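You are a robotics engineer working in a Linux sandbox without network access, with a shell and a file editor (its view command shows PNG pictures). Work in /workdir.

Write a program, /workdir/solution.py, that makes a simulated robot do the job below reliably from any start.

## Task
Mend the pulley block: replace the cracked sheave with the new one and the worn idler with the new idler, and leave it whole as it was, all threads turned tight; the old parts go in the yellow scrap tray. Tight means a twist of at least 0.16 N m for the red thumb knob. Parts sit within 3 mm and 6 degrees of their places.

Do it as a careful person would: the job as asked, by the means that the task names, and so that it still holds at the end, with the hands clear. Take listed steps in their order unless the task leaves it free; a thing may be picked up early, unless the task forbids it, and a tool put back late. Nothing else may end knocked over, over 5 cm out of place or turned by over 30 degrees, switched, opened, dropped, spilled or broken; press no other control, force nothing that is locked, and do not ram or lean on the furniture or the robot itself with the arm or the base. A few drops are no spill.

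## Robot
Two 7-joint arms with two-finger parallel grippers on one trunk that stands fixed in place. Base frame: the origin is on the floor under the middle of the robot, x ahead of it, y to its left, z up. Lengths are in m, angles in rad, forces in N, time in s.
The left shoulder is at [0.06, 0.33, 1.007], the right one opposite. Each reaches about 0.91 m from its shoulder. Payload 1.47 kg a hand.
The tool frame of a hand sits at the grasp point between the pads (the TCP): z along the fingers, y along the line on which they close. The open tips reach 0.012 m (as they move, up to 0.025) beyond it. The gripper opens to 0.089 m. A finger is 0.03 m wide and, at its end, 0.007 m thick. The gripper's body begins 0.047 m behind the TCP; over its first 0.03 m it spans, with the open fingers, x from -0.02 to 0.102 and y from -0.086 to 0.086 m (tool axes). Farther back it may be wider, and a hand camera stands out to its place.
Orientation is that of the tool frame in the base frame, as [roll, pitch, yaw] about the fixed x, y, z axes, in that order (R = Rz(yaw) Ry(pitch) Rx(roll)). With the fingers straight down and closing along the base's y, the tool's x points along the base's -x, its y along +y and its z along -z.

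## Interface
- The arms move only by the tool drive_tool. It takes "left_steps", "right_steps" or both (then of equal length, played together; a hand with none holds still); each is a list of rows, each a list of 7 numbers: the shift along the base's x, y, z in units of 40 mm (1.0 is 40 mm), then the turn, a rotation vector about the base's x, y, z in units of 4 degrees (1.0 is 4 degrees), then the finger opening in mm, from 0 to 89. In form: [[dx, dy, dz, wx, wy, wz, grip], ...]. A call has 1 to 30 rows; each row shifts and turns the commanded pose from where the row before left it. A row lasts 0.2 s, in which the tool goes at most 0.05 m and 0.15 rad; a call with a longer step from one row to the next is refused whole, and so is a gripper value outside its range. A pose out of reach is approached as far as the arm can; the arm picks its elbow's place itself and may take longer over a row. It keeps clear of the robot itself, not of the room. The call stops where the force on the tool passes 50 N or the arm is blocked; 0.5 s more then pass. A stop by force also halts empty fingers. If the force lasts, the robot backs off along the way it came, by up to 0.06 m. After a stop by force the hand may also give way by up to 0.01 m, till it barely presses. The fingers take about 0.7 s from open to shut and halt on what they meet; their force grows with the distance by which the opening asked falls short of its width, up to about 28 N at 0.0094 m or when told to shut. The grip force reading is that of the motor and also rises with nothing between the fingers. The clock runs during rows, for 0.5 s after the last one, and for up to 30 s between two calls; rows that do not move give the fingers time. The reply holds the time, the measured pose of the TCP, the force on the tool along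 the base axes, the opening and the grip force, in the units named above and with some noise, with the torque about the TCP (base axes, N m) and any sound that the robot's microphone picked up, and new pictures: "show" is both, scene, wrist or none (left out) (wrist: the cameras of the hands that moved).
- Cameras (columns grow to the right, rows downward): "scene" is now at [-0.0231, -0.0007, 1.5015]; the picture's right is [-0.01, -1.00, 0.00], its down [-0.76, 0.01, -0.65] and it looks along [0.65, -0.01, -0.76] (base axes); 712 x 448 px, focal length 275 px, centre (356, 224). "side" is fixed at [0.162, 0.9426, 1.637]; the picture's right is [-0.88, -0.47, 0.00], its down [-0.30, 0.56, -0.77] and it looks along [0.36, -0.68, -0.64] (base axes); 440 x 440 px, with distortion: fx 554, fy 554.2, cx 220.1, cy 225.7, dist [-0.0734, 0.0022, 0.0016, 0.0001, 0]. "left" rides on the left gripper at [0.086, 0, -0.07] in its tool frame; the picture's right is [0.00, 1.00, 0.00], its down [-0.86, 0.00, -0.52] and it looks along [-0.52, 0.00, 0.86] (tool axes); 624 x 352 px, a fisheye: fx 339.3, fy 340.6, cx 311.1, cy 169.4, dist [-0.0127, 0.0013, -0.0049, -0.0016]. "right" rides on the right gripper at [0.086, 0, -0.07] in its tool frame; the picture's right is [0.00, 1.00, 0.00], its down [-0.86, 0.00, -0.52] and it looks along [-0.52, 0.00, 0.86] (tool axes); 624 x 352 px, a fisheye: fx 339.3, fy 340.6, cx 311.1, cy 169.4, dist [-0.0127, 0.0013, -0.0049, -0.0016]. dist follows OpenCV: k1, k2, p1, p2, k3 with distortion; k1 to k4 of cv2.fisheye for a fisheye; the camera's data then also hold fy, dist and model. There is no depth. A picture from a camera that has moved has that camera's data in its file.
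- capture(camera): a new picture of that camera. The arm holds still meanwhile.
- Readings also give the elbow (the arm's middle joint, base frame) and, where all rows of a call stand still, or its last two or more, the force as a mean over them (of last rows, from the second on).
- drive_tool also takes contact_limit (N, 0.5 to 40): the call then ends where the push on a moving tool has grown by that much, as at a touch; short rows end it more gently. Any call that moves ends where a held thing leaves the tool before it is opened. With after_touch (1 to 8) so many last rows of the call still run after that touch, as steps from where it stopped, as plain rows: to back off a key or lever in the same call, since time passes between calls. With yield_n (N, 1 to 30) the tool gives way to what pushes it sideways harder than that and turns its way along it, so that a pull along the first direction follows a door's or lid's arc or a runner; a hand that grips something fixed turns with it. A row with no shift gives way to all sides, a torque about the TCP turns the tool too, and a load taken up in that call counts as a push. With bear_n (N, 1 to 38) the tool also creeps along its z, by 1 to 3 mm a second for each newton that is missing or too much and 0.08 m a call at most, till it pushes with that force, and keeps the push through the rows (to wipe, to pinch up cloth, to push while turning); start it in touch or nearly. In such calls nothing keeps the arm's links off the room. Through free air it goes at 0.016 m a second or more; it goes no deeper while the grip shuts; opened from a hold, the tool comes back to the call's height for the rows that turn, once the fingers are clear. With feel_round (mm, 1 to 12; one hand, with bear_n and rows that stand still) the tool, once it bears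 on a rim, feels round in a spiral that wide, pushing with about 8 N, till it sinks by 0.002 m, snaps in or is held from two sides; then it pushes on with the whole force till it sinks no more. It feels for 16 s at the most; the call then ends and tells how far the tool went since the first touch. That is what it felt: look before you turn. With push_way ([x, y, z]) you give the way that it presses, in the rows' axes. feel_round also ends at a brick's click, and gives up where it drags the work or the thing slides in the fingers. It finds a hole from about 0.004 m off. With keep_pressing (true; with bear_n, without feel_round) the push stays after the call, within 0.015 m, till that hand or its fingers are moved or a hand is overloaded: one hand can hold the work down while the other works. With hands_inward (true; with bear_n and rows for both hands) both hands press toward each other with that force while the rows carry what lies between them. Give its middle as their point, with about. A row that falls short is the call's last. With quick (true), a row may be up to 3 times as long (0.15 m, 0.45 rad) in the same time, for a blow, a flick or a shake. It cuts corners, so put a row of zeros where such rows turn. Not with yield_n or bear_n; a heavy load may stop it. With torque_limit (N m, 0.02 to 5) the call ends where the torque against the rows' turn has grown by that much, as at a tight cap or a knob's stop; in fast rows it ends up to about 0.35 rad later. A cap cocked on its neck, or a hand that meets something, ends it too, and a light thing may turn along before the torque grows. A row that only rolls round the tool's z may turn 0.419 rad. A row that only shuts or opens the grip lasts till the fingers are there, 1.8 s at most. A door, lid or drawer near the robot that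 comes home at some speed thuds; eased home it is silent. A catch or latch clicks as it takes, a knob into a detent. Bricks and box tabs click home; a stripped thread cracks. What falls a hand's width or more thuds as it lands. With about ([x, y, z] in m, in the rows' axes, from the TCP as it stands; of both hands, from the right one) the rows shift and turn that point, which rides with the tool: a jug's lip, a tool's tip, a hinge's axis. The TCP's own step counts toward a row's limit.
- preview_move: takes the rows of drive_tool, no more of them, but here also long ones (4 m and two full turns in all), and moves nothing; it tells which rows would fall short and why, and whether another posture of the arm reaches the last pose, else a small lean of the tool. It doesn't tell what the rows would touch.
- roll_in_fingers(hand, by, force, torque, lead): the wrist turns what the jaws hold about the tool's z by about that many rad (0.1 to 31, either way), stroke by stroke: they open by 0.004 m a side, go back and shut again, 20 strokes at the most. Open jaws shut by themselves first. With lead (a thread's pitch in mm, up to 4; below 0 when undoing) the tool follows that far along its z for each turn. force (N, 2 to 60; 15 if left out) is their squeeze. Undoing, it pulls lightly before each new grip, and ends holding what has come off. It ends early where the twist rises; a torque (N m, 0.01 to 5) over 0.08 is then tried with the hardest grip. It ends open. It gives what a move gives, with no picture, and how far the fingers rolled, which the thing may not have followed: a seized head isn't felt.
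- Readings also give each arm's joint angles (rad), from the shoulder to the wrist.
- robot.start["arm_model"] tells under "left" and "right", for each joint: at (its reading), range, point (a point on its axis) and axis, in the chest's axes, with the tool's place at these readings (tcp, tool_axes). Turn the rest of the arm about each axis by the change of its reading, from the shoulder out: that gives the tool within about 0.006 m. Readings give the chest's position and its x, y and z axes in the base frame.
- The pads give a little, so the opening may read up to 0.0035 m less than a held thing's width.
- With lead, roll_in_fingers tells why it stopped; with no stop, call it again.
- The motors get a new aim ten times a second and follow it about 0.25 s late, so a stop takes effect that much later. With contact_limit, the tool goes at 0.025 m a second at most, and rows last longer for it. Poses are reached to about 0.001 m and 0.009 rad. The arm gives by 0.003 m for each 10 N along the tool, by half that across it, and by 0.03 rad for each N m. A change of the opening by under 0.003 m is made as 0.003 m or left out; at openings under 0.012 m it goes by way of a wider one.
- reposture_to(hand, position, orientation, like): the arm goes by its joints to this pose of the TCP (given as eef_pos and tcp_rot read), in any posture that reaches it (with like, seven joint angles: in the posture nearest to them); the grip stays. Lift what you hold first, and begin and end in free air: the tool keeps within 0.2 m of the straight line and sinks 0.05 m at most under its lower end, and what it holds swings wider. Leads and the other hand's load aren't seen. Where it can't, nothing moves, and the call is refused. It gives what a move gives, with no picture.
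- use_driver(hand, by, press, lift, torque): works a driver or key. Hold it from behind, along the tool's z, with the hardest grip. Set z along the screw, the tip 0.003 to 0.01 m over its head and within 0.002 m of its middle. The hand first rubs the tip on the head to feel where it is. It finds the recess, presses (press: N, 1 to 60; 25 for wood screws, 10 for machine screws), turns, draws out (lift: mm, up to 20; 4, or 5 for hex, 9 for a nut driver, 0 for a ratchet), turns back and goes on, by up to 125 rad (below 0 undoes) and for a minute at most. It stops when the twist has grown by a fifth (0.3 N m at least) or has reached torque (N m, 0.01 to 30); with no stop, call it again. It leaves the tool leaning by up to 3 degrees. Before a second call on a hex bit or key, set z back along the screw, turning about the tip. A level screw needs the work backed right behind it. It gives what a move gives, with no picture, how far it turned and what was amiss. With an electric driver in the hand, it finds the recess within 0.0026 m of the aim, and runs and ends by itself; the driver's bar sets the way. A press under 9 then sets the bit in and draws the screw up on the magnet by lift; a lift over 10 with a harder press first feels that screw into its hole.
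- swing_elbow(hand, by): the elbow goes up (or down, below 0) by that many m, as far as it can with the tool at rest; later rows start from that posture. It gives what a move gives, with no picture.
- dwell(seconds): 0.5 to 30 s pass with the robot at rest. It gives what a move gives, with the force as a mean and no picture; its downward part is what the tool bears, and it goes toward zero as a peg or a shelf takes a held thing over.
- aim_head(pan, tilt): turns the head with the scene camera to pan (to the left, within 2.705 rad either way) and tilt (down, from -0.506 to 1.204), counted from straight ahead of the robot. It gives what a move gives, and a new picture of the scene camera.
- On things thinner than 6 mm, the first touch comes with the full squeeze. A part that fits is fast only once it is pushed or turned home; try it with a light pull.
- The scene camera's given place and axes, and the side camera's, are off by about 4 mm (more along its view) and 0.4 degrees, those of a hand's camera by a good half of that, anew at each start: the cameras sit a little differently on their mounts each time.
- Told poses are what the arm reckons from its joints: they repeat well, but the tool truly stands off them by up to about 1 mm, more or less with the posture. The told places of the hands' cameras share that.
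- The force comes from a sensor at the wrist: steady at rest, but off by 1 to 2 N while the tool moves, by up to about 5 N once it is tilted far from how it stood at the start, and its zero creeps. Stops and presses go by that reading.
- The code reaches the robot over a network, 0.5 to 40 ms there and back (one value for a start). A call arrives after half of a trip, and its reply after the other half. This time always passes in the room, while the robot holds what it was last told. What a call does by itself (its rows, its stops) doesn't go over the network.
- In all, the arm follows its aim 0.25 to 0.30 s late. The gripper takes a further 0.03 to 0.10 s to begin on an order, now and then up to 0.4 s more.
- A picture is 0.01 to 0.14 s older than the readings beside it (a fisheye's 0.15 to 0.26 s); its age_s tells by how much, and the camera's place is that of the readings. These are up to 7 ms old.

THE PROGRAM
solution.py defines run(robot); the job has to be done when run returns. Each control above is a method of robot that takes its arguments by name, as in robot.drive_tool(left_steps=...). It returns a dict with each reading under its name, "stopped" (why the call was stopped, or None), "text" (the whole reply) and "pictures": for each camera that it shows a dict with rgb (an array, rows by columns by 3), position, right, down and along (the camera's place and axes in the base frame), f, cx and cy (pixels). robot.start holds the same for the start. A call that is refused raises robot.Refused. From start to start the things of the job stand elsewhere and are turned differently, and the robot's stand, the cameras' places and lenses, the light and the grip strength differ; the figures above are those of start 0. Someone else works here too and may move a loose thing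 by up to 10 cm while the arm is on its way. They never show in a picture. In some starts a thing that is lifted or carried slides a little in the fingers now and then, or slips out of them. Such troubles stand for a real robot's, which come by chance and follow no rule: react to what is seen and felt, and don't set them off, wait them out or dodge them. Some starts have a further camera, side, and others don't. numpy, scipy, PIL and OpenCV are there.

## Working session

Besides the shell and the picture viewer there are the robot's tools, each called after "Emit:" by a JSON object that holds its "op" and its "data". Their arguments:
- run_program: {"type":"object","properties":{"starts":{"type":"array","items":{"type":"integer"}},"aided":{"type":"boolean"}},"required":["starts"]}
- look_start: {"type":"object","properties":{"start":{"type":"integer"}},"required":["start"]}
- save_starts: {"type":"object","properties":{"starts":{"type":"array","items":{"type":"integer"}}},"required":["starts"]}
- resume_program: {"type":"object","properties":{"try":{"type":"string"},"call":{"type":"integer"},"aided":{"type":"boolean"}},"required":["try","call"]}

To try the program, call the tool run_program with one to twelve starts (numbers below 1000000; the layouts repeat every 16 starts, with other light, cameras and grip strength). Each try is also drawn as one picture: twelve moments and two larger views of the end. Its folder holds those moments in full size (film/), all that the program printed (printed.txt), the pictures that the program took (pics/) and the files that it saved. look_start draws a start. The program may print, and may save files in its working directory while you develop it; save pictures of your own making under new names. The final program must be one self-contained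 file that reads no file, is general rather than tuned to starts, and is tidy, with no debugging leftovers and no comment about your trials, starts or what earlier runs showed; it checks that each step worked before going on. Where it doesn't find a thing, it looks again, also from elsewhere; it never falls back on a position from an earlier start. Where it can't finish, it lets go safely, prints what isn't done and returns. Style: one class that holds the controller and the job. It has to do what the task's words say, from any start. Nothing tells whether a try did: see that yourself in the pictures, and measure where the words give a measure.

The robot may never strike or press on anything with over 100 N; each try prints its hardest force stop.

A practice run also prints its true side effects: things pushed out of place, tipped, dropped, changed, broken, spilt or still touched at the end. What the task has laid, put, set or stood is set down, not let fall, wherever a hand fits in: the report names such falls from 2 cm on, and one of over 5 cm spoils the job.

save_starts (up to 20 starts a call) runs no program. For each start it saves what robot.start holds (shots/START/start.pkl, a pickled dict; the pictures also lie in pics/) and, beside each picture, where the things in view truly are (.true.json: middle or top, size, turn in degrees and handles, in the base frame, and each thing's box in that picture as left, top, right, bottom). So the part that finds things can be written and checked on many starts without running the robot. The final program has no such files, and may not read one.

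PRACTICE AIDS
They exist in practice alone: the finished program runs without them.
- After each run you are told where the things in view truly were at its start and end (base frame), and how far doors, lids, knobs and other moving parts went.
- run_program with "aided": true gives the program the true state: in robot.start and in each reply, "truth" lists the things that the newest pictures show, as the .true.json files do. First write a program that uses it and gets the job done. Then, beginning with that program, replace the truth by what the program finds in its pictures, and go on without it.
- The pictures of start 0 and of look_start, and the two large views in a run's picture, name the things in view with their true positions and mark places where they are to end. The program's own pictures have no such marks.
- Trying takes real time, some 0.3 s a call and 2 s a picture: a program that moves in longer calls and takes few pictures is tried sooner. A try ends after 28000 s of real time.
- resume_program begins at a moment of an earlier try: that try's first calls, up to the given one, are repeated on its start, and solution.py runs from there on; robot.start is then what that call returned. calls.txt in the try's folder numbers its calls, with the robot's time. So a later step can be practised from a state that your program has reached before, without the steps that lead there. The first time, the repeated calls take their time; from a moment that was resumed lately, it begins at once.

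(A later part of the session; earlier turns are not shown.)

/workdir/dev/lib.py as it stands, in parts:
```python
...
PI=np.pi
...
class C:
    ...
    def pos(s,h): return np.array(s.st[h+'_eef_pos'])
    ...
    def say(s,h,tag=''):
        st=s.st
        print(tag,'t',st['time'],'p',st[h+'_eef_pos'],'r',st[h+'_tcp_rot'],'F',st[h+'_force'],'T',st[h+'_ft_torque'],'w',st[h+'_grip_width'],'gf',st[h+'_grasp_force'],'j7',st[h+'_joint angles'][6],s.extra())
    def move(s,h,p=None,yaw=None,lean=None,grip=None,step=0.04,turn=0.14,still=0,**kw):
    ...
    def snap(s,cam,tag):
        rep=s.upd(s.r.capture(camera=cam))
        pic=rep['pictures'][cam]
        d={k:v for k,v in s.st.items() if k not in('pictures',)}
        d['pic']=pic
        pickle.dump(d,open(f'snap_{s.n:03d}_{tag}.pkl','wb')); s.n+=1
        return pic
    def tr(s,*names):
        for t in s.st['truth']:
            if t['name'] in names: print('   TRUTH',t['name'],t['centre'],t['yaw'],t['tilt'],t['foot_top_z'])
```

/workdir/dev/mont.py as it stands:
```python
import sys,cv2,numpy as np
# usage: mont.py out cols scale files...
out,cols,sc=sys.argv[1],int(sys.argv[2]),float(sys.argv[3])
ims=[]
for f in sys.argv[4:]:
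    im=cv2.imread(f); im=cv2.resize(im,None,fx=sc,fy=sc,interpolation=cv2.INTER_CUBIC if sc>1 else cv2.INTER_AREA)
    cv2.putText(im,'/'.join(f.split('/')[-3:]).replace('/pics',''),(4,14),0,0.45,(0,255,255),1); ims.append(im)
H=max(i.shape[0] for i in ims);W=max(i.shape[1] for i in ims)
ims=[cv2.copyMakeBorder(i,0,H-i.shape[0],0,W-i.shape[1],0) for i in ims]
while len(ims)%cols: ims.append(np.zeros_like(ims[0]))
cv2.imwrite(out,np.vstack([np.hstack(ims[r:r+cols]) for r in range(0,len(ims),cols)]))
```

Emit:
{"op": "resume_program", "data": {"try": "006_start1", "call": 270, "aided": true}}

```text
start 1: the program ran to its end; ended at 396 s after 25 calls; force stops 0; side effects: pb knob0 is still touched; picture: runs/009_start1/film.png
truly, at the start (base frame, m): new sheave middle [0.549, 0.248, 0.781], turned -125.0 degrees; new idler middle [0.437, 0.234, 0.781], turned 47.0 degrees; cable keeper middle [0.52, 0.07, 0.806], turned -90.0 degrees; cover bar middle [0.52, 0.07, 0.83], turned -90.0 degrees; red thumb knob middle [0.52, 0.117, 0.845], turned -90.0 degrees; red thumb knob middle [0.52, 0.023, 0.845], turned -90.0 degrees; cracked sheave middle [0.52, 0.117, 0.806], turned -90.0 degrees; worn idler middle [0.52, 0.023, 0.806], turned -90.0 degrees; scrap top [0.51, -0.19, 0.776], turned -90.0 degrees; yellow scrap tray middle [0.51, -0.19, 0.784], turned -90.0 degrees; pulley bracket middle [0.52, 0.07, 0.809], turned -90.0 degrees; pulley board middle [0.55, 0.07, 0.766], turned -90.0 degrees
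truly, at the end (base frame, m): new sheave middle [0.519, 0.118, 0.806], turned -125.0 degrees; new idler middle [0.52, 0.024, 0.806], turned 47.0 degrees; cable keeper middle [0.519, 0.071, 0.806], turned -98.0 degrees; cover bar middle [0.519, 0.071, 0.83], turned -90.0 degrees; red thumb knob middle [0.52, 0.115, 0.86], turned 53.0 degrees; red thumb knob middle [0.63, 0.309, 0.782], turned -161.0 degrees; cracked sheave middle [0.54, -0.22, 0.785], turned -91.0 degrees; worn idler middle [0.481, -0.16, 0.785], turned -92.0 degrees; scrap top [0.51, -0.19, 0.776], turned -90.0 degrees; pulley bracket middle [0.519, 0.071, 0.809], turned -90.0 degrees; pulley board middle [0.55, 0.07, 0.766], turned -90.0 degrees; pulley block leaflet middle [0.821, 0.149, 0.893], turned -87.0 degrees; yellow scrap tray middle [0.51, -0.19, 0.784], turned -90.0 degrees
1, -0.02] w 0.0328 gf 28.0 j7 2.51 stopped in row 6 (left hand): the force on the tool changed by as much as was asked; the commanded pose now lies on the row's line, as far along as th
       [0.52, 0.117, 0.853] 53.0 0 [0.842, 0.863]
up t 382.3 p [0.5195, 0.1179, 0.8774] r [-3.141, -0.003, 2.183] F [-0.4, 0.5, 0.2] T [-0.08, -0.07, 0.0] w 0.0328 gf 28.5 j7 2.515 
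       [0.52, 0.118, 0.86] 54.0 0 [0.85, 0.871]
touch0.002 t 384.8 p [0.5194, 0.1181, 0.8698] r [-3.14, -0.003, 2.181] F [-0.5, -2.0, 0.4] T [-0.09, -0.05, -0.02] w 0.0324 gf 27.8 j7 2.506 stopped in row 5 (left hand): the force on the tool changed by as much as was asked; the commanded pose now lies on the row's line, as far along as th
       [0.52, 0.118, 0.853] 53.0 0 [0.842, 0.863]
up t 386.0 p [0.5193, 0.1194, 0.8767] r [-3.142, -0.004, 2.184] F [-0.4, 0.5, 0.2] T [-0.08, -0.05, 0.0] w 0.0324 gf 27.7 j7 2.513 
       [0.52, 0.119, 0.859] 53.0 0 [0.849, 0.87]
touch0.0 t 388.2 p [0.5192, 0.1174, 0.8733] r [-3.142, -0.004, 2.184] F [-0.7, 1.0, 0.3] T [-0.1, -0.06, 0.0] w 0.0324 gf 28.0 j7 2.513 stopped in row 5 (left hand): the force on the tool changed by as much as was asked; the commanded pose now lies on the row's line, as far along as th
       [0.519, 0.117, 0.856] 53.0 0 [0.846, 0.867]
up t 389.4 p [0.5198, 0.1172, 0.8775] r [-3.142, -0.004, 2.184] F [-0.5, 0.5, 0.1] T [-0.07, -0.07, 0.0] w 0.0324 gf 27.8 j7 2.517 
       [0.52, 0.117, 0.86] 53.0 0 [0.85, 0.871]
touch-0.001 t 391.7 p [0.5197, 0.1159, 0.874] r [-3.142, -0.004, 2.184] F [-0.5, 0.6, 0.5] T [-0.08, -0.08, -0.01] w 0.0324 gf 28.5 j7 2.515 stopped in row 5 (left hand): the force on the tool changed by as much as was asked; the commanded pose now lies on the row's line, as far along as th
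       [0.52, 0.116, 0.857] 53.0 0 [0.846, 0.867]
up t 392.9 p [0.5199, 0.1159, 0.8772] r [-3.142, -0.004, 2.184] F [-0.4, 0.5, 0.0] T [-0.07, -0.07, -0.01] w 0.0324 gf 28.2 j7 2.519 
       [0.52, 0.116, 0.86] 53.0 0 [0.849, 0.87]
touch-0.002 t 395.1 p [0.52, 0.1146, 0.8741] r [-3.142, -0.004, 2.184] F [-0.4, 0.8, 0.6] T [-0.1, -0.06, 0.0] w 0.0324 gf 27.8 j7 2.517 stopped in row 4 (left hand): the force on the tool changed by as much as was asked; the commanded pose now lies on the row's line, as far along as th
       [0.52, 0.114, 0.857] 53.0 0 [0.846, 0.867]
up t 396.3 p [0.5195, 0.1151, 0.8765] r [-3.142, -0.004, 2.184] F [-0.4, 0.4, 0.1] T [-0.06, -0.06, -0.01] w 0.0324 gf 28.1 j7 2.52 
       [0.52, 0.115, 0.86] 53.0 0 [0.849, 0.87]
```

```bash
cd /workdir; cut -c1-170 runs/009*/printed.txt | head -4
```

```text
touch0.001 t 381.1 p [0.5196, 0.1174, 0.8697] r [-3.141, -0.003, 2.182] F [-0.8, -0.1, 0.6] T [-0.04, -0.11, -0.02] w 0.0328 gf 28.0 j7 2.51 stopped in row 6 (left hand):
       [0.52, 0.117, 0.853] 53.0 0 [0.842, 0.863]
up t 382.3 p [0.5195, 0.1179, 0.8774] r [-3.141, -0.003, 2.183] F [-0.4, 0.5, 0.2] T [-0.08, -0.07, 0.0] w 0.0328 gf 28.5 j7 2.515 
       [0.52, 0.118, 0.86] 54.0 0 [0.85, 0.871]
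```

```bash
cd /workdir
cat > dev/e8.py <<'EOF'
def run(robot):
    c=C(robot)
    T={t['name']:np.array(t.get('centre',t.get('top'))) for t in robot.start['truth']}
    b=T['cover bar'][:2]
    SG={'left':1,'right':-1}
    c.move('right',[0.33,-0.43,1.05],step=0.05); c.move('left',[0.33,0.43,1.05],step=0.05)
    c.snap('scene','scene')
    for h in ('left','right'):
        s=SG[h]; sh=np.array([0.06,0.33*s])
        def near(p,r=0.68):
            d=p-sh; n=np.linalg.norm(d); return sh+d*min(1,r/n)
        p=near(b)
        c.move(h,[*p,0.93],step=0.05,still=2); c.say(h); c.snap(h,h+'_cal')
        for k,z in ((1,0.905),(2,0.93),(3,0.905)):
            c.move(h,yaw=s*k*PI/2,turn=0.419); c.z(h,z,still=2); c.say(h); c.snap(h,h+'_cal')
        c.move(h,yaw=s*PI,turn=0.419)
        if h=='left':
            for n in ('new sheave','new idler'):
                if n in T: c.move(h,[*near(T[n][:2]),0.89],step=0.05,still=2); c.snap(h,h+'_'+n[4:])
        else:
            c.move(h,[*near(T['scrap'][:2]),0.91],step=0.05,still=2); c.snap(h,h+'_tray')
            if abs(b[0]-0.52)<0.01:
                c.move(h,[b[0],b[1]-0.135,0.89],yaw=-PI,grip=0); c.z(h,0.802)
                for lim in (4,8,12,18,25):
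                    c.move(h,[b[0],b[1]-0.108,0.802],step=0.002,contact_limit=lim); c.say(h,f'push{lim}')
                    c.snap('scene','p'); c.tr('pulley bracket','cover bar')
                    if not c.last.get('stopped') and c.pos(h)[1]>b[1]-0.109: break
                c.move(h,[b[0],b[1]-0.135,0.802]); c.z(h,0.9)
        c.move(h,[0.33,0.43*s,1.05],step=0.05)
EOF
cat dev/lib.py dev/e8.py > solution.py
```

```text
(no output)
```

Emit:
{"op": "run_program", "data": {"starts": [3,6,15,13], "aided": true}}

```text
start 3: the program ran to its end; ended at 43 s after 35 calls; force stops 0; side effects: none; picture: runs/010_start3/film.png
truly, at the start (base frame, m): new sheave middle [0.721, 0.175, 0.781], turned 103.0 degrees; new idler middle [0.722, 0.067, 0.781], turned 113.0 degrees; cable keeper middle [0.67, -0.08, 0.806], turned -90.0 degrees; cover bar middle [0.67, -0.08, 0.83], turned -90.0 degrees; red thumb knob middle [0.67, -0.033, 0.845], turned -90.0 degrees; red thumb knob middle [0.67, -0.127, 0.845], turned -90.0 degrees; cracked sheave middle [0.67, -0.033, 0.806], turned -90.0 degrees; worn idler middle [0.67, -0.127, 0.806], turned -90.0 degrees; scrap top [0.66, -0.34, 0.776], turned -90.0 degrees; yellow scrap tray middle [0.66, -0.34, 0.784], turned -90.0 degrees; pulley bracket middle [0.67, -0.08, 0.809], turned -90.0 degrees; pulley board middle [0.7, -0.08, 0.766], turned -90.0 degrees
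truly, at the end (base frame, m): new sheave middle [0.721, 0.175, 0.781], turned 103.0 degrees; new idler middle [0.722, 0.067, 0.781], turned 113.0 degrees; cable keeper middle [0.67, -0.08, 0.806], turned -90.0 degrees; cover bar middle [0.67, -0.08, 0.83], turned -90.0 degrees; red thumb knob middle [0.67, -0.033, 0.845], turned -90.0 degrees; red thumb knob middle [0.67, -0.127, 0.845], turned -90.0 degrees; cracked sheave middle [0.67, -0.033, 0.806], turned -90.0 degrees; worn idler middle [0.67, -0.127, 0.806], turned -90.0 degrees; scrap top [0.66, -0.34, 0.776], turned -90.0 degrees; yellow scrap tray middle [0.66, -0.34, 0.784], turned -90.0 degrees
truly, parts that move: check scale tare button slides from 0 (shut) to 2 (open) mm: -0 at the start, -0 to -0 on the way, -0 at the end
 t 9.2 p [0.6241, -0.0485, 0.9313] r [-3.142, 0.0, 3.14] F [-0.1, -0.2, 0.4] T [0.03, -0.02, -0.01] w 0.0888 gf 0.0 j7 -2.733 
 t 11.8 p [0.6235, -0.0479, 0.9057] r [3.14, 0.002, -1.574] F [-0.3, 0.3, 0.0] T [-0.04, -0.04, 0.0] w 0.0888 gf 0.0 j7 -1.25 
 t 14.3 p [0.6232, -0.0482, 0.9305] r [3.14, -0.002, -0.002] F [-0.4, 0.0, 0.2] T [0.0, -0.06, 0.0] w 0.0888 gf 0.1 j7 0.295 
 t 16.9 p [0.6236, -0.0478, 0.906] r [3.138, -0.002, 1.571] F [-0.2, -0.2, 0.2] T [0.04, -0.04, 0.0] w 0.0888 gf 0.1 j7 1.805 
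 t 29.2 p [0.6708, -0.0794, 0.9307] r [3.141, 0.002, 3.14] F [0.2, 0.1, 0.1] T [-0.02, 0.03, 0.0] w 0.0888 gf 0.0 j7 -2.416 
 t 31.8 p [0.6701, -0.0798, 0.9052] r [-3.14, 0.002, 1.571] F [0.0, -0.3, -0.2] T [0.04, -0.01, 0.01] w 0.0888 gf 0.1 j7 -0.874 
 t 34.5 p [0.6703, -0.0798, 0.9299] r [-3.14, 0.0, 0.0] F [-0.3, 0.1, -0.3] T [-0.01, -0.04, 0.0] w 0.0888 gf 0.0 j7 0.695 
 t 37.0 p [0.6696, -0.0797, 0.905] r [3.141, 0.002, -1.567] F [0.0, -0.1, -0.1] T [0.01, 0.01, 0.01] w 0.0888 gf 0.1 j7 2.255

start 6: the program ran to its end; ended at 43 s after 35 calls; force stops 0; side effects: none; picture: runs/010_start6/film.png
truly, at the start (base frame, m): new sheave middle [0.628, 0.481, 0.778], turned 136.0 degrees; new idler middle [0.641, 0.297, 0.781], turned 124.0 degrees; cable keeper middle [0.67, 0.12, 0.806], turned -90.0 degrees; cover bar middle [0.67, 0.12, 0.83], turned -90.0 degrees; red thumb knob middle [0.67, 0.167, 0.845], turned -90.0 degrees; red thumb knob middle [0.67, 0.073, 0.845], turned -90.0 degrees; cracked sheave middle [0.67, 0.167, 0.806], turned -90.0 degrees; worn idler middle [0.67, 0.073, 0.806], turned -90.0 degrees; scrap top [0.66, -0.14, 0.776], turned -90.0 degrees; pulley bracket middle [0.67, 0.12, 0.809], turned -90.0 degrees; yellow scrap tray middle [0.66, -0.14, 0.784], turned -90.0 degrees; pulley board middle [0.7, 0.12, 0.766], turned -90.0 degrees
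truly, at the end (base frame, m): new sheave middle [0.628, 0.481, 0.778], turned 136.0 degrees; new idler middle [0.641, 0.297, 0.781], turned 124.0 degrees; cable keeper middle [0.67, 0.12, 0.806], turned -90.0 degrees; cover bar middle [0.67, 0.12, 0.83], turned -90.0 degrees; red thumb knob middle [0.67, 0.167, 0.845], turned -90.0 degrees; red thumb knob middle [0.67, 0.073, 0.845], turned -90.0 degrees; cracked sheave middle [0.67, 0.167, 0.806], turned -90.0 degrees; worn idler middle [0.67, 0.073, 0.806], turned -90.0 degrees; scrap top [0.66, -0.14, 0.776], turned -90.0 degrees
truly, parts that move: check scale tare button slides from 0 (shut) to 2 (open) mm: -0 at the start, -0 to -0 on the way, -0 at the end
 t 9.2 p [0.6704, 0.1211, 0.9297] r [-3.141, 0.002, 3.141] F [0.1, 0.4, 0.1] T [-0.06, 0.02, 0.0] w 0.0888 gf 0.1 j7 -2.416 
 t 11.7 p [0.6701, 0.1208, 0.9047] r [3.14, 0.002, -1.569] F [0.3, 0.0, -0.2] T [0.0, 0.04, 0.0] w 0.0888 gf 0.1 j7 -0.901 
 t 14.4 p [0.67, 0.1209, 0.9294] r [3.14, 0.002, 0.002] F [0.6, 0.0, 0.0] T [-0.01, 0.09, -0.01] w 0.0888 gf 0.1 j7 0.637 
 t 16.9 p [0.6705, 0.1203, 0.9046] r [3.14, 0.001, 1.567] F [0.4, 0.3, 0.4] T [-0.05, 0.06, 0.01] w 0.0888 gf 0.2 j7 2.197 
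 t 28.5 p [0.6075, 0.0742, 0.93] r [-3.141, -0.002, -3.14] F [0.0, 0.0, 0.1] T [-0.01, 0.0, 0.0] w 0.0888 gf 0.0 j7 -2.679 
 t 32.0 p [0.607, 0.0737, 0.9055] r [3.142, 0.0, 1.567] F [0.6, 0.1, 0.3] T [-0.02, 0.08, 0.0] w 0.0888 gf 0.1 j7 -1.182 
 t 34.5 p [0.6076, 0.0733, 0.9307] r [3.141, 0.0, 0.002] F [0.5, -0.3, -0.2] T [0.03, 0.09, 0.0] w 0.0888 gf 0.1 j7 0.347 
 t 37.1 p [0.6066, 0.0734, 0.9057] r [-3.14, 0.0, -1.571] F [-0.1, 0.1, 0.5] T [-0.02, -0.02, 0.0] w 0.0888 gf 0.1 j7 1.864

start 15: the program ran to its end; ended at 55 s after 49 calls; force stops 0; side effects: none; picture: runs/010_start15/film.png
truly, at the start (base frame, m): new sheave middle [0.543, 0.244, 0.781], turned 36.0 degrees; new idler middle [0.424, -0.044, 0.781], turned 98.0 degrees; cable keeper middle [0.52, -0.03, 0.806], turned -90.0 degrees; cover bar middle [0.52, -0.03, 0.83], turned -90.0 degrees; red thumb knob middle [0.52, 0.017, 0.845], turned -90.0 degrees; red thumb knob middle [0.52, -0.077, 0.845], turned -90.0 degrees; cracked sheave middle [0.52, 0.017, 0.806], turned -90.0 degrees; worn idler middle [0.52, -0.077, 0.806], turned -90.0 degrees; scrap top [0.51, -0.29, 0.776], turned -90.0 degrees; pulley bracket middle [0.52, -0.03, 0.809], turned -90.0 degrees; yellow scrap tray middle [0.51, -0.29, 0.784], turned -90.0 degrees; pulley board middle [0.55, -0.03, 0.766], turned -90.0 degrees
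truly, at the end (base frame, m): new sheave middle [0.543, 0.244, 0.781], turned 36.0 degrees; new idler middle [0.424, -0.044, 0.781], turned 98.0 degrees; cable keeper middle [0.52, -0.03, 0.806], turned -90.0 degrees; cover bar middle [0.52, -0.03, 0.83], turned -90.0 degrees; red thumb knob middle [0.52, 0.017, 0.845], turned -90.0 degrees; red thumb knob middle [0.52, -0.077, 0.845], turned -90.0 degrees; cracked sheave middle [0.52, 0.017, 0.806], turned -90.0 degrees; worn idler middle [0.52, -0.077, 0.806], turned -90.0 degrees; scrap top [0.51, -0.29, 0.776], turned -90.0 degrees; yellow scrap tray middle [0.51, -0.29, 0.784], turned -90.0 degrees
truly, parts that move: check scale tare button slides from 0 (shut) to 2 (open) mm: -0 at the start, -0 to -0 on the way, -0 at the end
-2.672 
 t 11.1 p [0.5206, -0.029, 0.9055] r [-3.141, 0.0, -1.571] F [-0.2, 0.0, -0.3] T [0.0, -0.03, 0.0] w 0.0887 gf 0.0 j7 -1.227 
 t 14.4 p [0.5204, -0.029, 0.9303] r [-3.141, 0.0, 0.002] F [0.1, -0.2, 0.0] T [0.02, 0.02, -0.01] w 0.0887 gf 0.1 j7 0.237 
 t 17.0 p [0.5203, -0.029, 0.9052] r [3.138, 0.0, 1.571] F [-0.3, -0.4, -0.1] T [0.06, -0.05, 0.0] w 0.0887 gf 0.2 j7 1.688 
 t 28.9 p [0.5197, -0.0305, 0.9296] r [3.14, 0.0, -3.141] F [0.1, 0.0, 0.0] T [0.0, 0.02, 0.0] w 0.0887 gf 0.1 j7 -2.754 
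 t 31.5 p [0.5198, -0.0307, 0.905] r [3.14, -0.004, 1.571] F [0.1, 0.0, 0.2] T [0.0, 0.02, 0.0] w 0.0887 gf 0.1 j7 -1.309 
 t 34.0 p [0.5203, -0.0301, 0.93] r [-3.141, -0.004, 0.0] F [0.2, 0.3, 0.0] T [-0.03, 0.03, 0.0] w 0.0887 gf 0.1 j7 0.134 
 t 36.5 p [0.5202, -0.0302, 0.9049] r [3.14, -0.004, -1.569] F [0.0, 0.1, 0.0] T [-0.01, 0.01, 0.0] w 0.0887 gf 0.0 j7 1.559 
push4 t 45.8 p [0.5203, -0.1452, 0.8022] r [-3.14, 0.0, -0.002] F [0.7, -0.9, 0.2] T [0.06, 0.06, -0.03] w 0.0 gf 18.7 j7 -0.183 stopped in row 14 (right hand): the force on the tool changed by as much as was asked; the commanded pose now lies on the row's line, as far along as 
   TRUTH cover bar [0.52, -0.03, 0.83] -90.0 0 [0.826, 0.835]
   TRUTH pulley bracket [0.52, -0.03, 0.809] -90.0 0 [0.772, 0.846]
push8 t 47.4 p [0.5202, -0.1451, 0.8022] r [-3.138, 0.0, -0.001] F [0.8, -1.2, 0.5] T [0.08, 0.06, -0.04] w 0.0 gf 18.7 j7 -0.183 stopped in row 4 (right hand): the force on the tool changed by as much as was asked; the commanded pose now lies on the row's line, as far along as t
   TRUTH cover bar [0.52, -0.03, 0.83] -90.0 0 [0.826, 0.835]
   TRUTH pulley bracket [0.52, -0.03, 0.809] -90.0 0 [0.772, 0.846]
push12 t 48.8 p [0.5201, -0.1448, 0.8019] r [-3.133, -0.002, -0.003] F [-2.6, -10.7, 1.3] T [0.51, -0.06, 0.14] w 0.0 gf 19.0 j7 -0.183 
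   TRUTH cover bar [0.52, -0.03, 0.83] -90.0 0 [0.826, 0.835]
   TRUTH pulley bracket [0.52, -0.03, 0.809] -90.0 0 [0.772, 0.846]
push18 t 49.6 p [0.5201, -0.1448, 0.8019] r [-3.131, -0.002, -0.003] F [-2.5, -10.7, 1.2] T [0.51, -0.07, 0.13] w 0.0 gf 18.7 j7 -0.183 
   TRUTH cover bar [0.52, -0.03, 0.83] -90.0 0 [0.826, 0.835]
   TRUTH pulley bracket [0.52, -0.03, 0.809] -90.0 0 [0.772, 0.846]
push25 t 50.3 p [0.5201, -0.1448, 0.8019] r [-3.131, -0.002, -0.005] F [-2.3, -10.7, 1.1] T [0.51, -0.05, 0.13] w 0.0 gf 18.8 j7 -0.183 
   TRUTH cover bar [0.52, -0.03, 0.83] -90.0 0 [0.826, 0.835]
   TRUTH pulley bracket [0.52, -0.03, 0.809] -90.0 0 [0.772, 0.846]

start 13: the program ran to its end; ended at 39 s after 35 calls; force stops 0; side effects: none; picture: runs/010_start13/film.png
truly, at the start (base frame, m): brass spacer middle [0.57, 0.017, 0.791], turned -90.0 degrees; brass spacer middle [0.57, 0.017, 0.82], turned -90.0 degrees; new sheave middle [0.658, 0.141, 0.781], turned 14.0 degrees; brass spacer middle [0.57, -0.077, 0.791], turned -90.0 degrees; brass spacer middle [0.57, -0.077, 0.82], turned -90.0 degrees; new idler middle [0.577, 0.248, 0.781], turned 87.0 degrees; cable keeper middle [0.57, -0.03, 0.806], turned -90.0 degrees; cover bar middle [0.57, -0.03, 0.83], turned -90.0 degrees; red thumb knob middle [0.57, 0.017, 0.845], turned -90.0 degrees; red thumb knob middle [0.57, -0.077, 0.845], turned -90.0 degrees; cracked sheave middle [0.57, 0.017, 0.806], turned -90.0 degrees; worn idler middle [0.57, -0.077, 0.806], turned -90.0 degrees; scrap top [0.56, -0.29, 0.776], turned -90.0 degrees; yellow scrap tray middle [0.56, -0.29, 0.784], turned -90.0 degrees; pulley bracket middle [0.57, -0.03, 0.809], turned -90.0 degrees; pulley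 board middle [0.6, -0.03, 0.766], turned -90.0 degrees
truly, at the end (base frame, m): brass spacer middle [0.57, 0.017, 0.791], turned -90.0 degrees; brass spacer middle [0.57, 0.017, 0.82], turned -90.0 degrees; new sheave middle [0.658, 0.141, 0.781], turned 14.0 degrees; brass spacer middle [0.57, -0.077, 0.791], turned -90.0 degrees; brass spacer middle [0.57, -0.077, 0.82], turned -90.0 degrees; new idler middle [0.577, 0.248, 0.781], turned 87.0 degrees; cable keeper middle [0.57, -0.03, 0.806], turned -90.0 degrees; cover bar middle [0.57, -0.03, 0.83], turned -90.0 degrees; red thumb knob middle [0.57, 0.017, 0.845], turned -90.0 degrees; red thumb knob middle [0.57, -0.077, 0.845], turned -90.0 degrees; cracked sheave middle [0.57, 0.017, 0.806], turned -90.0 degrees; worn idler middle [0.57, -0.077, 0.806], turned -90.0 degrees; scrap top [0.56, -0.29, 0.776], turned -90.0 degrees; yellow scrap tray middle [0.56, -0.29, 0.784], turned -90.0 degrees
 t 8.5 p [0.5696, -0.0296, 0.9299] r [-3.142, -0.002, 3.14] F [0.1, 0.1, 0.1] T [-0.02, 0.02, 0.0] w 0.0887 gf 0.0 j7 -2.735 
 t 11.1 p [0.5699, -0.0301, 0.9045] r [3.14, -0.002, -1.574] F [-0.3, 0.0, -0.1] T [0.0, -0.04, 0.0] w 0.0887 gf 0.1 j7 -1.279 
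 t 13.6 p [0.5701, -0.0293, 0.9298] r [3.14, 0.0, 0.0] F [0.0, -0.2, -0.2] T [0.04, 0.0, 0.0] w 0.0887 gf 0.0 j7 0.211 
 t 16.2 p [0.5698, -0.0295, 0.9044] r [-3.142, -0.003, 1.569] F [-0.1, -0.1, -0.1] T [0.02, -0.02, -0.01] w 0.0887 gf 0.2 j7 1.698 
 t 26.0 p [0.5702, -0.0303, 0.93] r [3.141, 0.0, 3.141] F [0.1, -0.1, -0.1] T [0.0, 0.02, -0.01] w 0.0887 gf 0.1 j7 -2.251 
 t 28.6 p [0.5701, -0.03, 0.9054] r [-3.14, 0.002, 1.567] F [-0.1, 0.0, 0.1] T [0.01, 0.0, 0.0] w 0.0887 gf 0.1 j7 -0.644 
 t 31.3 p [0.5698, -0.0298, 0.9299] r [-3.14, 0.0, 0.0] F [0.0, -0.1, 0.2] T [0.01, 0.01, 0.0] w 0.0887 gf 0.1 j7 0.899 
 t 33.8 p [0.5701, -0.0303, 0.9049] r [-3.14, 0.0, -1.572] F [0.0, 0.0, -0.1] T [-0.01, 0.01, 0.0] w 0.0887 gf 0.1 j7 2.478
```

```bash
cd /workdir; ls -d runs/*; grep -h -A2 push runs/*start15/printed.txt | cut -c1-200; for d in runs/01[0-3]*; do ls -l --time-style=full-iso $d/printed.txt; done
```

```text
runs/002_start1
runs/003_start1
runs/004_start1
runs/005_start1
runs/006_start1
runs/007_start1
runs/008_start1
runs/009_start1
runs/010_start13
runs/010_start15
runs/010_start3
runs/010_start6
push4 t 45.8 p [0.5203, -0.1452, 0.8022] r [-3.14, 0.0, -0.002] F [0.7, -0.9, 0.2] T [0.06, 0.06, -0.03] w 0.0 gf 18.7 j7 -0.183 stopped in row 14 (right hand): the force on the tool changed by as muc
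   TRUTH cover bar [0.52, -0.03, 0.83] -90.0 0 [0.826, 0.835]
   TRUTH pulley bracket [0.52, -0.03, 0.809] -90.0 0 [0.772, 0.846]
push8 t 47.4 p [0.5202, -0.1451, 0.8022] r [-3.138, 0.0, -0.001] F [0.8, -1.2, 0.5] T [0.08, 0.06, -0.04] w 0.0 gf 18.7 j7 -0.183 stopped in row 4 (right hand): the force on the tool changed by as muc
   TRUTH cover bar [0.52, -0.03, 0.83] -90.0 0 [0.826, 0.835]
   TRUTH pulley bracket [0.52, -0.03, 0.809] -90.0 0 [0.772, 0.846]
push12 t 48.8 p [0.5201, -0.1448, 0.8019] r [-3.133, -0.002, -0.003] F [-2.6, -10.7, 1.3] T [0.51, -0.06, 0.14] w 0.0 gf 19.0 j7 -0.183 
   TRUTH cover bar [0.52, -0.03, 0.83] -90.0 0 [0.826, 0.835]
   TRUTH pulley bracket [0.52, -0.03, 0.809] -90.0 0 [0.772, 0.846]
push18 t 49.6 p [0.5201, -0.1448, 0.8019] r [-3.131, -0.002, -0.003] F [-2.5, -10.7, 1.2] T [0.51, -0.07, 0.13] w 0.0 gf 18.7 j7 -0.183 
   TRUTH cover bar [0.52, -0.03, 0.83] -90.0 0 [0.826, 0.835]
   TRUTH pulley bracket [0.52, -0.03, 0.809] -90.0 0 [0.772, 0.846]
push25 t 50.3 p [0.5201, -0.1448, 0.8019] r [-3.131, -0.002, -0.005] F [-2.3, -10.7, 1.1] T [0.51, -0.05, 0.13] w 0.0 gf 18.8 j7 -0.183 
   TRUTH cover bar [0.52, -0.03, 0.83] -90.0 0 [0.826, 0.835]
   TRUTH pulley bracket [0.52, -0.03, 0.809] -90.0 0 [0.772, 0.846]
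-rw-r--r-- 1 agent agent 999 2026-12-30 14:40:31.471487606 +0000 runs/010_start13/printed.txt
-rw-r--r-- 1 agent agent 2615 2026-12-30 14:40:59.110141761 +0000 runs/010_start15/printed.txt
-rw-r--r-- 1 agent agent 1012 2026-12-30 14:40:34.247852743 +0000 runs/010_start3/printed.txt
-rw-r--r-- 1 agent agent 990 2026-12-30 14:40:35.195240755 +0000 runs/010_start6/printed.txt
```

```bash
cd /workdir
F=""; for s in 3 6 15 13; do L=($(ls runs/010_start$s/pics/*left.png)); R=($(ls runs/010_start$s/pics/*right.png)); F="$F ${L[2]} ${L[5]} ${R[3]}"; done; python3 dev/mont.py pics/m.png 3 0.85 $F
```

```text
(no output)
```

View /workdir/pics/m.png

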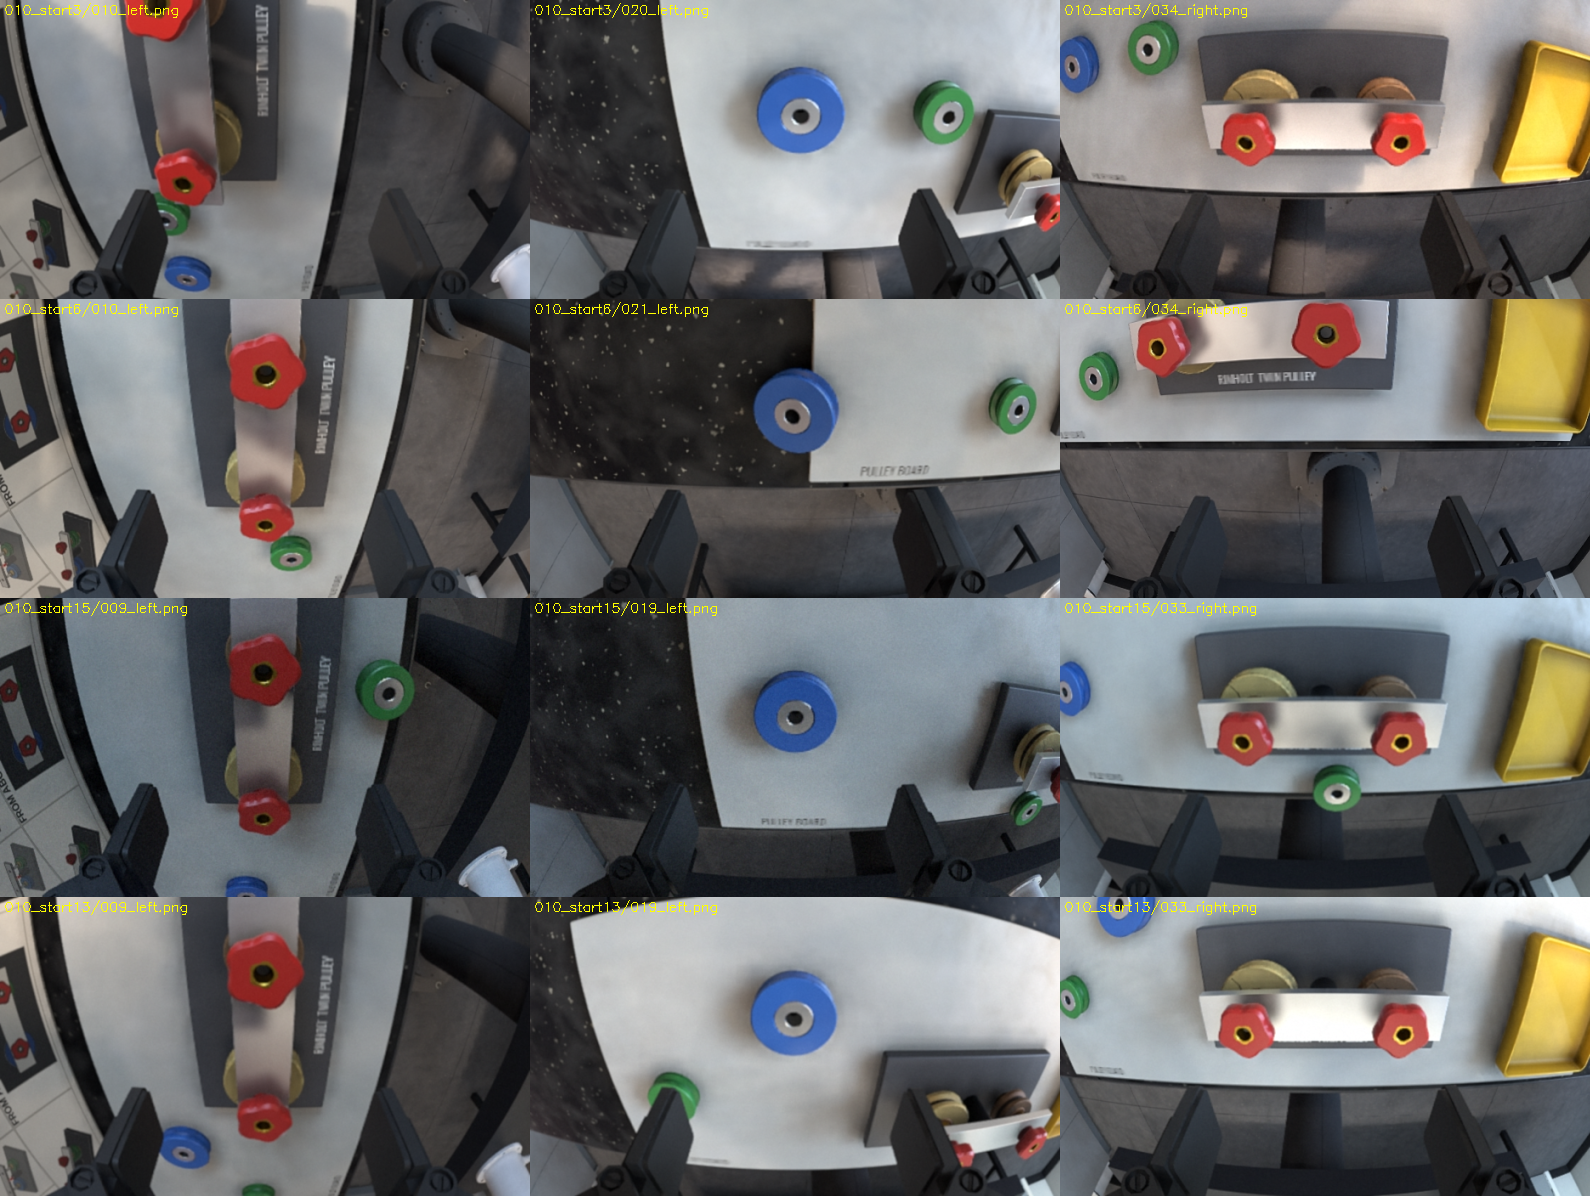

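```bash
cd /workdir && cat > dev/v0.py <<'EOF'
import numpy as np, cv2, pickle, glob
from types import SimpleNamespace as NS
from scipy.spatial.transform import Rotation as Rot
from scipy.optimize import least_squares
from scipy.ndimage import map_coordinates
def load(f):
    d=pickle.load(open(f,'rb')); p=d['pic']
    h='left' if np.linalg.norm(np.array(d['left_eef_pos'])-p['position'])<0.2 else 'right'
    v=NS(rgb=p['rgb'].astype(np.float32),pos=np.array(p['position']),axes=np.array([p['right'],p['down'],p['along']]),f=np.array([p['f'],p.get('fy',p['f'])]),c=np.array([p['cx'],p['cy']]),dist=p.get('dist'),hand=h,tcp=np.array(d[h+'_eef_pos']),R=Rot.from_euler('xyz',d[h+'_tcp_rot']).as_matrix(),w=d[h+'_grip_width'],truth=d.get('truth'),name=f)
    u,_,vt=np.linalg.svd(v.axes); v.axes=u@vt
    return v
def fixed(v,d):
    w=NS(**vars(v)); w.pos=v.pos+d[:3]@v.axes; w.axes=Rot.from_rotvec(d[3:]).as_matrix().T@v.axes; return w
def project(v,P):
    q=(np.asarray(P)-v.pos)@v.axes.T
    if v.dist is None: return q[...,:2]/q[...,2:]*v.f+v.c
    r=np.maximum(np.hypot(q[...,0],q[...,1]),1e-9); t=np.arctan2(r,q[...,2]); k=v.dist
    td=t*(1+t*t*(k[0]+t*t*(k[1]+t*t*(k[2]+t*t*k[3]))))
    return q[...,:2]*(td/r)[...,None]*v.f+v.c
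def rect(v,c,z,half,res):
    g=np.arange(-half,half+1e-9,res); X,Y=np.meshgrid(c[0]-g,c[1]-g,indexing='ij')
    uv=project(v,np.stack([X,Y,np.full_like(X,z)],-1)).astype(np.float32)
    return cv2.remap(v.rgb,uv[...,0],uv[...,1],cv2.INTER_CUBIC)
def plate_pts(v,pose,hx=0.055,hy=0.1):
    x,y,z,a=pose; R=Rot.from_euler('z',a).as_matrix(); cam=(v.pos-[x,y,z])@R
    P=[];N=[]
    for ax,s in ((0,1),(0,-1),(1,1),(1,-1)):
        h=(hx,hy); t=np.arange(-(0.1,0.055)[ax]+0.006,(0.1,0.055)[ax]-0.005,0.004)
        p=np.zeros((len(t),3)); p[:,ax]=s*h[ax]; p[:,1-ax]=t; p[:,2]=0 if cam[ax]*s>(0.055,0.1)[ax] else 0.014
        n=np.zeros_like(p); n[:,ax]=s; P.append(p);N.append(n)
    return np.vstack(P),np.vstack(N)
def world(pose,P): return P@Rot.from_euler('z',pose[3]).as_matrix().T+pose[:3]
def find_edges(v,P,N,reach):
    uv=project(v,P); T=np.cross(N,[0,0,1.]); t=project(v,P+T*1e-3)-uv; t/=np.linalg.norm(t,axis=1)[:,None]
    n=np.stack([t[:,1],-t[:,0]],1); n*=np.sign(np.sum(n*(project(v,P+N*1e-3)-uv),1))[:,None]
    s=np.arange(-reach-4,reach+4.01,0.5)
    g=uv[:,None,None]+s[None,:,None,None]*n[:,None,None]+np.array([-2,-1,0,1,2])[None,None,:,None]*t[:,None,None]
    L=map_coordinates(v.rgb.mean(2),[g[...,1],g[...,0]],order=1,cval=np.nan).mean(2)
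    D=L[:,4:]-L[:,:-4]; sd=s[2:-2]
    ok=np.isfinite(L).all(1); D=np.nan_to_num(D); L=np.nan_to_num(L)
    k=np.argmax(D[:,4:-4],1)+4; i=np.arange(len(P))
    w=np.stack([D[i,k+j] for j in range(-3,4)],1); w=np.maximum(w-0.4*D[i,k][:,None],1e-6)
    off=sd[k]+0.5*(w*np.arange(-3,4)).sum(1)/w.sum(1)
    lo=L[i,k+2-6]; hi=L[i,k+2+6]
    ok&=(hi>1.25*lo)&(hi-lo>15)
    return uv+off[:,None]*n,n,ok,lo,hi
def calibrate(views,pose,free_size=False):
    x=np.r_[pose,np.zeros(6),0,0]
    for reach in (14,7,3,2):
        obs=[]
        for v in views:
            w=fixed(v,x[4:10]); P,N=plate_pts(w,x[:4]); R=Rot.from_euler('z',x[3]).as_matrix()
            m,n,ok,lo,hi=find_edges(w,world(x[:4],P+N*x[10+(P[:,2]>0)][:,None]),N@R.T,reach)
            obs.append((v,P[ok],N[ok],m[ok],n[ok]))
        def res(x):
            r=[np.sum((project(fixed(v,x[4:10]),world(x[:4],P+N*x[10+(P[:,2]>0)][:,None]))-m)*n,1) for v,P,N,m,n in obs]
            r=np.concatenate(r); s=reach/6; r=np.sign(r)*s*np.sqrt(np.log1p((r/s)**2))
            return np.r_[r,x[4:7]/0.002,x[7:10]/0.004,(x[2]-pose[2])/0.0001,x[10:]/(0.002 if free_size else 1e-6)]
        o=least_squares(res,x,x_scale=0.001); x=o.x
    return x,np.std(o.fun[:-9]),[len(t[1]) for t in obs]
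if __name__=='__main__':
    np.set_printoptions(precision=2,suppress=True,linewidth=200)
    B={3:(.67,-.08),6:(.67,.12),15:(.52,-.03),13:(.57,-.03)}
    for s,b in B.items():
        for h in ('left','right'):
            vs=[load(f) for f in sorted(glob.glob(f'runs/010_start{s}/*{h}_cal.pkl'))]
            for fs in (False,True):
                x,sd,n=calibrate(vs,np.r_[b,0.772,0],fs)
                print(s,h,'err',(x[:3]-[*b,0.772])*1e3,'yaw%.2f'%np.degrees(x[3]),'cam',x[4:7]*1e3,np.degrees(x[7:10]),'size',x[10:]*1e3,'sd%.2f'%sd,n)
EOF
time python3 dev/v0.py
```

```text
3 left err [-1.29 -1.03 -0.  ] yaw-0.02 cam [-1.4   2.16 -0.02] [-0.03  0.01  0.03] size [-0.  0.] sd0.33 [91, 82, 81, 124]
3 left err [-1.44 -0.76 -0.  ] yaw-0.03 cam [-1.31  2.53  0.65] [ 0.03 -0.01  0.02] size [-1.82 -0.08] sd0.26 [93, 81, 81, 124]
3 right err [ 0.9  -0.01 -0.01] yaw-0.12 cam [ 1.25 -0.77 -3.56] [-0.03  0.16  0.07] size [-0.  0.] sd0.26 [109, 110, 110, 99]
3 right err [ 0.9  -0.03 -0.01] yaw-0.10 cam [ 1.21  0.27 -2.15] [0.14 0.17 0.07] size [-0.91 -0.25] sd0.21 [108, 110, 111, 99]
6 left err [-0.81  0.39 -0.01] yaw0.01 cam [-0.32 -0.04 -4.21] [-0.26 -0.03 -0.01] size [-0.  0.] sd0.32 [108, 109, 111, 107]
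6 left err [-0.83  0.38 -0.01] yaw0.01 cam [-0.33  0.99 -2.32] [-0.09 -0.02 -0.  ] size [-1.13 -0.35] sd0.28 [106, 108, 111, 107]
6 right err [-0.42  0.19  0.  ] yaw0.12 cam [-1.09 -1.56 -0.17] [ 0.02 -0.12 -0.04] size [ 0. -0.] sd0.30 [102, 77, 77, 99]
6 right err [ 0.1   0.39 -0.  ] yaw0.10 cam [-1.14 -1.39 -1.32] [ 0.05 -0.12 -0.04] size [0.63 0.32] sd0.30 [100, 78, 77, 101]
15 left err [ 0.64  0.6  -0.03] yaw-0.16 cam [  1.49   1.01 -11.5 ] [-0.15 -0.04 -0.06] size [-0.  0.] sd0.30 [80, 105, 110, 102]
15 left err [ 0.64 -0.51 -0.01] yaw-0.14 cam [ 1.13  1.   -4.33] [ 0.    0.03 -0.01] size [-2.41 -1.7 ] sd0.31 [81, 105, 111, 102]
15 right err [-1.17  0.73  0.  ] yaw-0.08 cam [ 0.6  -1.61  1.26] [-0.03  0.19  0.1 ] size [-0.  0.] sd0.30 [106, 100, 104, 110]
15 right err [-1.15  0.77  0.  ] yaw-0.10 cam [ 0.6  -0.16  1.27] [0.15 0.19 0.11] size [-0.72  0.24] sd0.25 [102, 97, 103, 110]
13 left err [-1.67  1.57 -0.01] yaw-0.20 cam [ 1.09  0.49 -4.  ] [-0.13  0.09  0.03] size [-0.  0.] sd0.28 [111, 109, 112, 108]
13 left err [-1.65  1.48 -0.01] yaw-0.19 cam [ 1.07  1.39 -2.31] [0.06 0.1  0.03] size [-0.82 -0.35] sd0.25 [109, 109, 112, 108]
13 right err [ 0.38 -0.7   0.  ] yaw-0.01 cam [1.39 1.03 0.71] [-0.3   0.07  0.01] size [-0.  0.] sd0.29 [111, 105, 114, 107]
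13 right err [ 0.42 -0.71 -0.  ] yaw-0.03 cam [1.38 2.23 0.62] [-0.13  0.07  0.02] size [-0.58  0.23] sd0.25 [110, 105, 114, 107]
real	0m3.960s
user	0m3.936s
sys	0m0.118s
```

```bash
cd /workdir && cat > dev/t1.py <<'EOF'
from v0 import *
import sys
s=int(sys.argv[1]);h=sys.argv[2]
B={3:(.67,-.08),6:(.67,.12),15:(.52,-.03),13:(.57,-.03)}
vs=[load(f) for f in sorted(glob.glob(f'runs/010_start{s}/*{h}_cal.pkl'))]
x,sd,n=calibrate(vs,np.r_[B[s],0.772,0],False)
ims=[]
for v in vs:
    print(v.f,v.c,v.dist,(v.pos-v.tcp)@v.R)
    w=fixed(v,x[4:10]); P,N=plate_pts(w,x[:4]); R=Rot.from_euler('z',x[3]).as_matrix()
    m,n,ok,lo,hi=find_edges(w,world(x[:4],P),N@R.T,3); uv=project(w,world(x[:4],P))
    im=cv2.resize(v.rgb.astype(np.uint8)[:,:,::-1],None,fx=2,fy=2,interpolation=cv2.INTER_CUBIC)[:600,300:950].copy()
    for a,b,o in zip(uv,m,ok):
        A=(a*2+.5-[300,0]); 
        cv2.circle(im,tuple(int(k*16) for k in A),16,(0,255,0) if o else (0,0,255),-1,cv2.LINE_AA,4)
        if o: cv2.line(im,tuple(int(k*16) for k in A),tuple(int(k*16) for k in A+(b-a)*20),(0,255,255),1,cv2.LINE_AA,4)
    ims.append(im)
cv2.imwrite('pics/m.png',np.vstack([np.hstack(ims[:2]),np.hstack(ims[2:])]))
EOF
PYTHONPATH=dev python3 dev/t1.py 15 left
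```

```text
Traceback (most recent call last):
  File "/workdir/dev/t1.py", line 1, in <module>
    from v0 import *
  File "/workdir/dev/v0.py", line 1, in <module>
    import numpy as np, cv2, pickle, glob
ModuleNotFoundError: No module named 'cv2'
```

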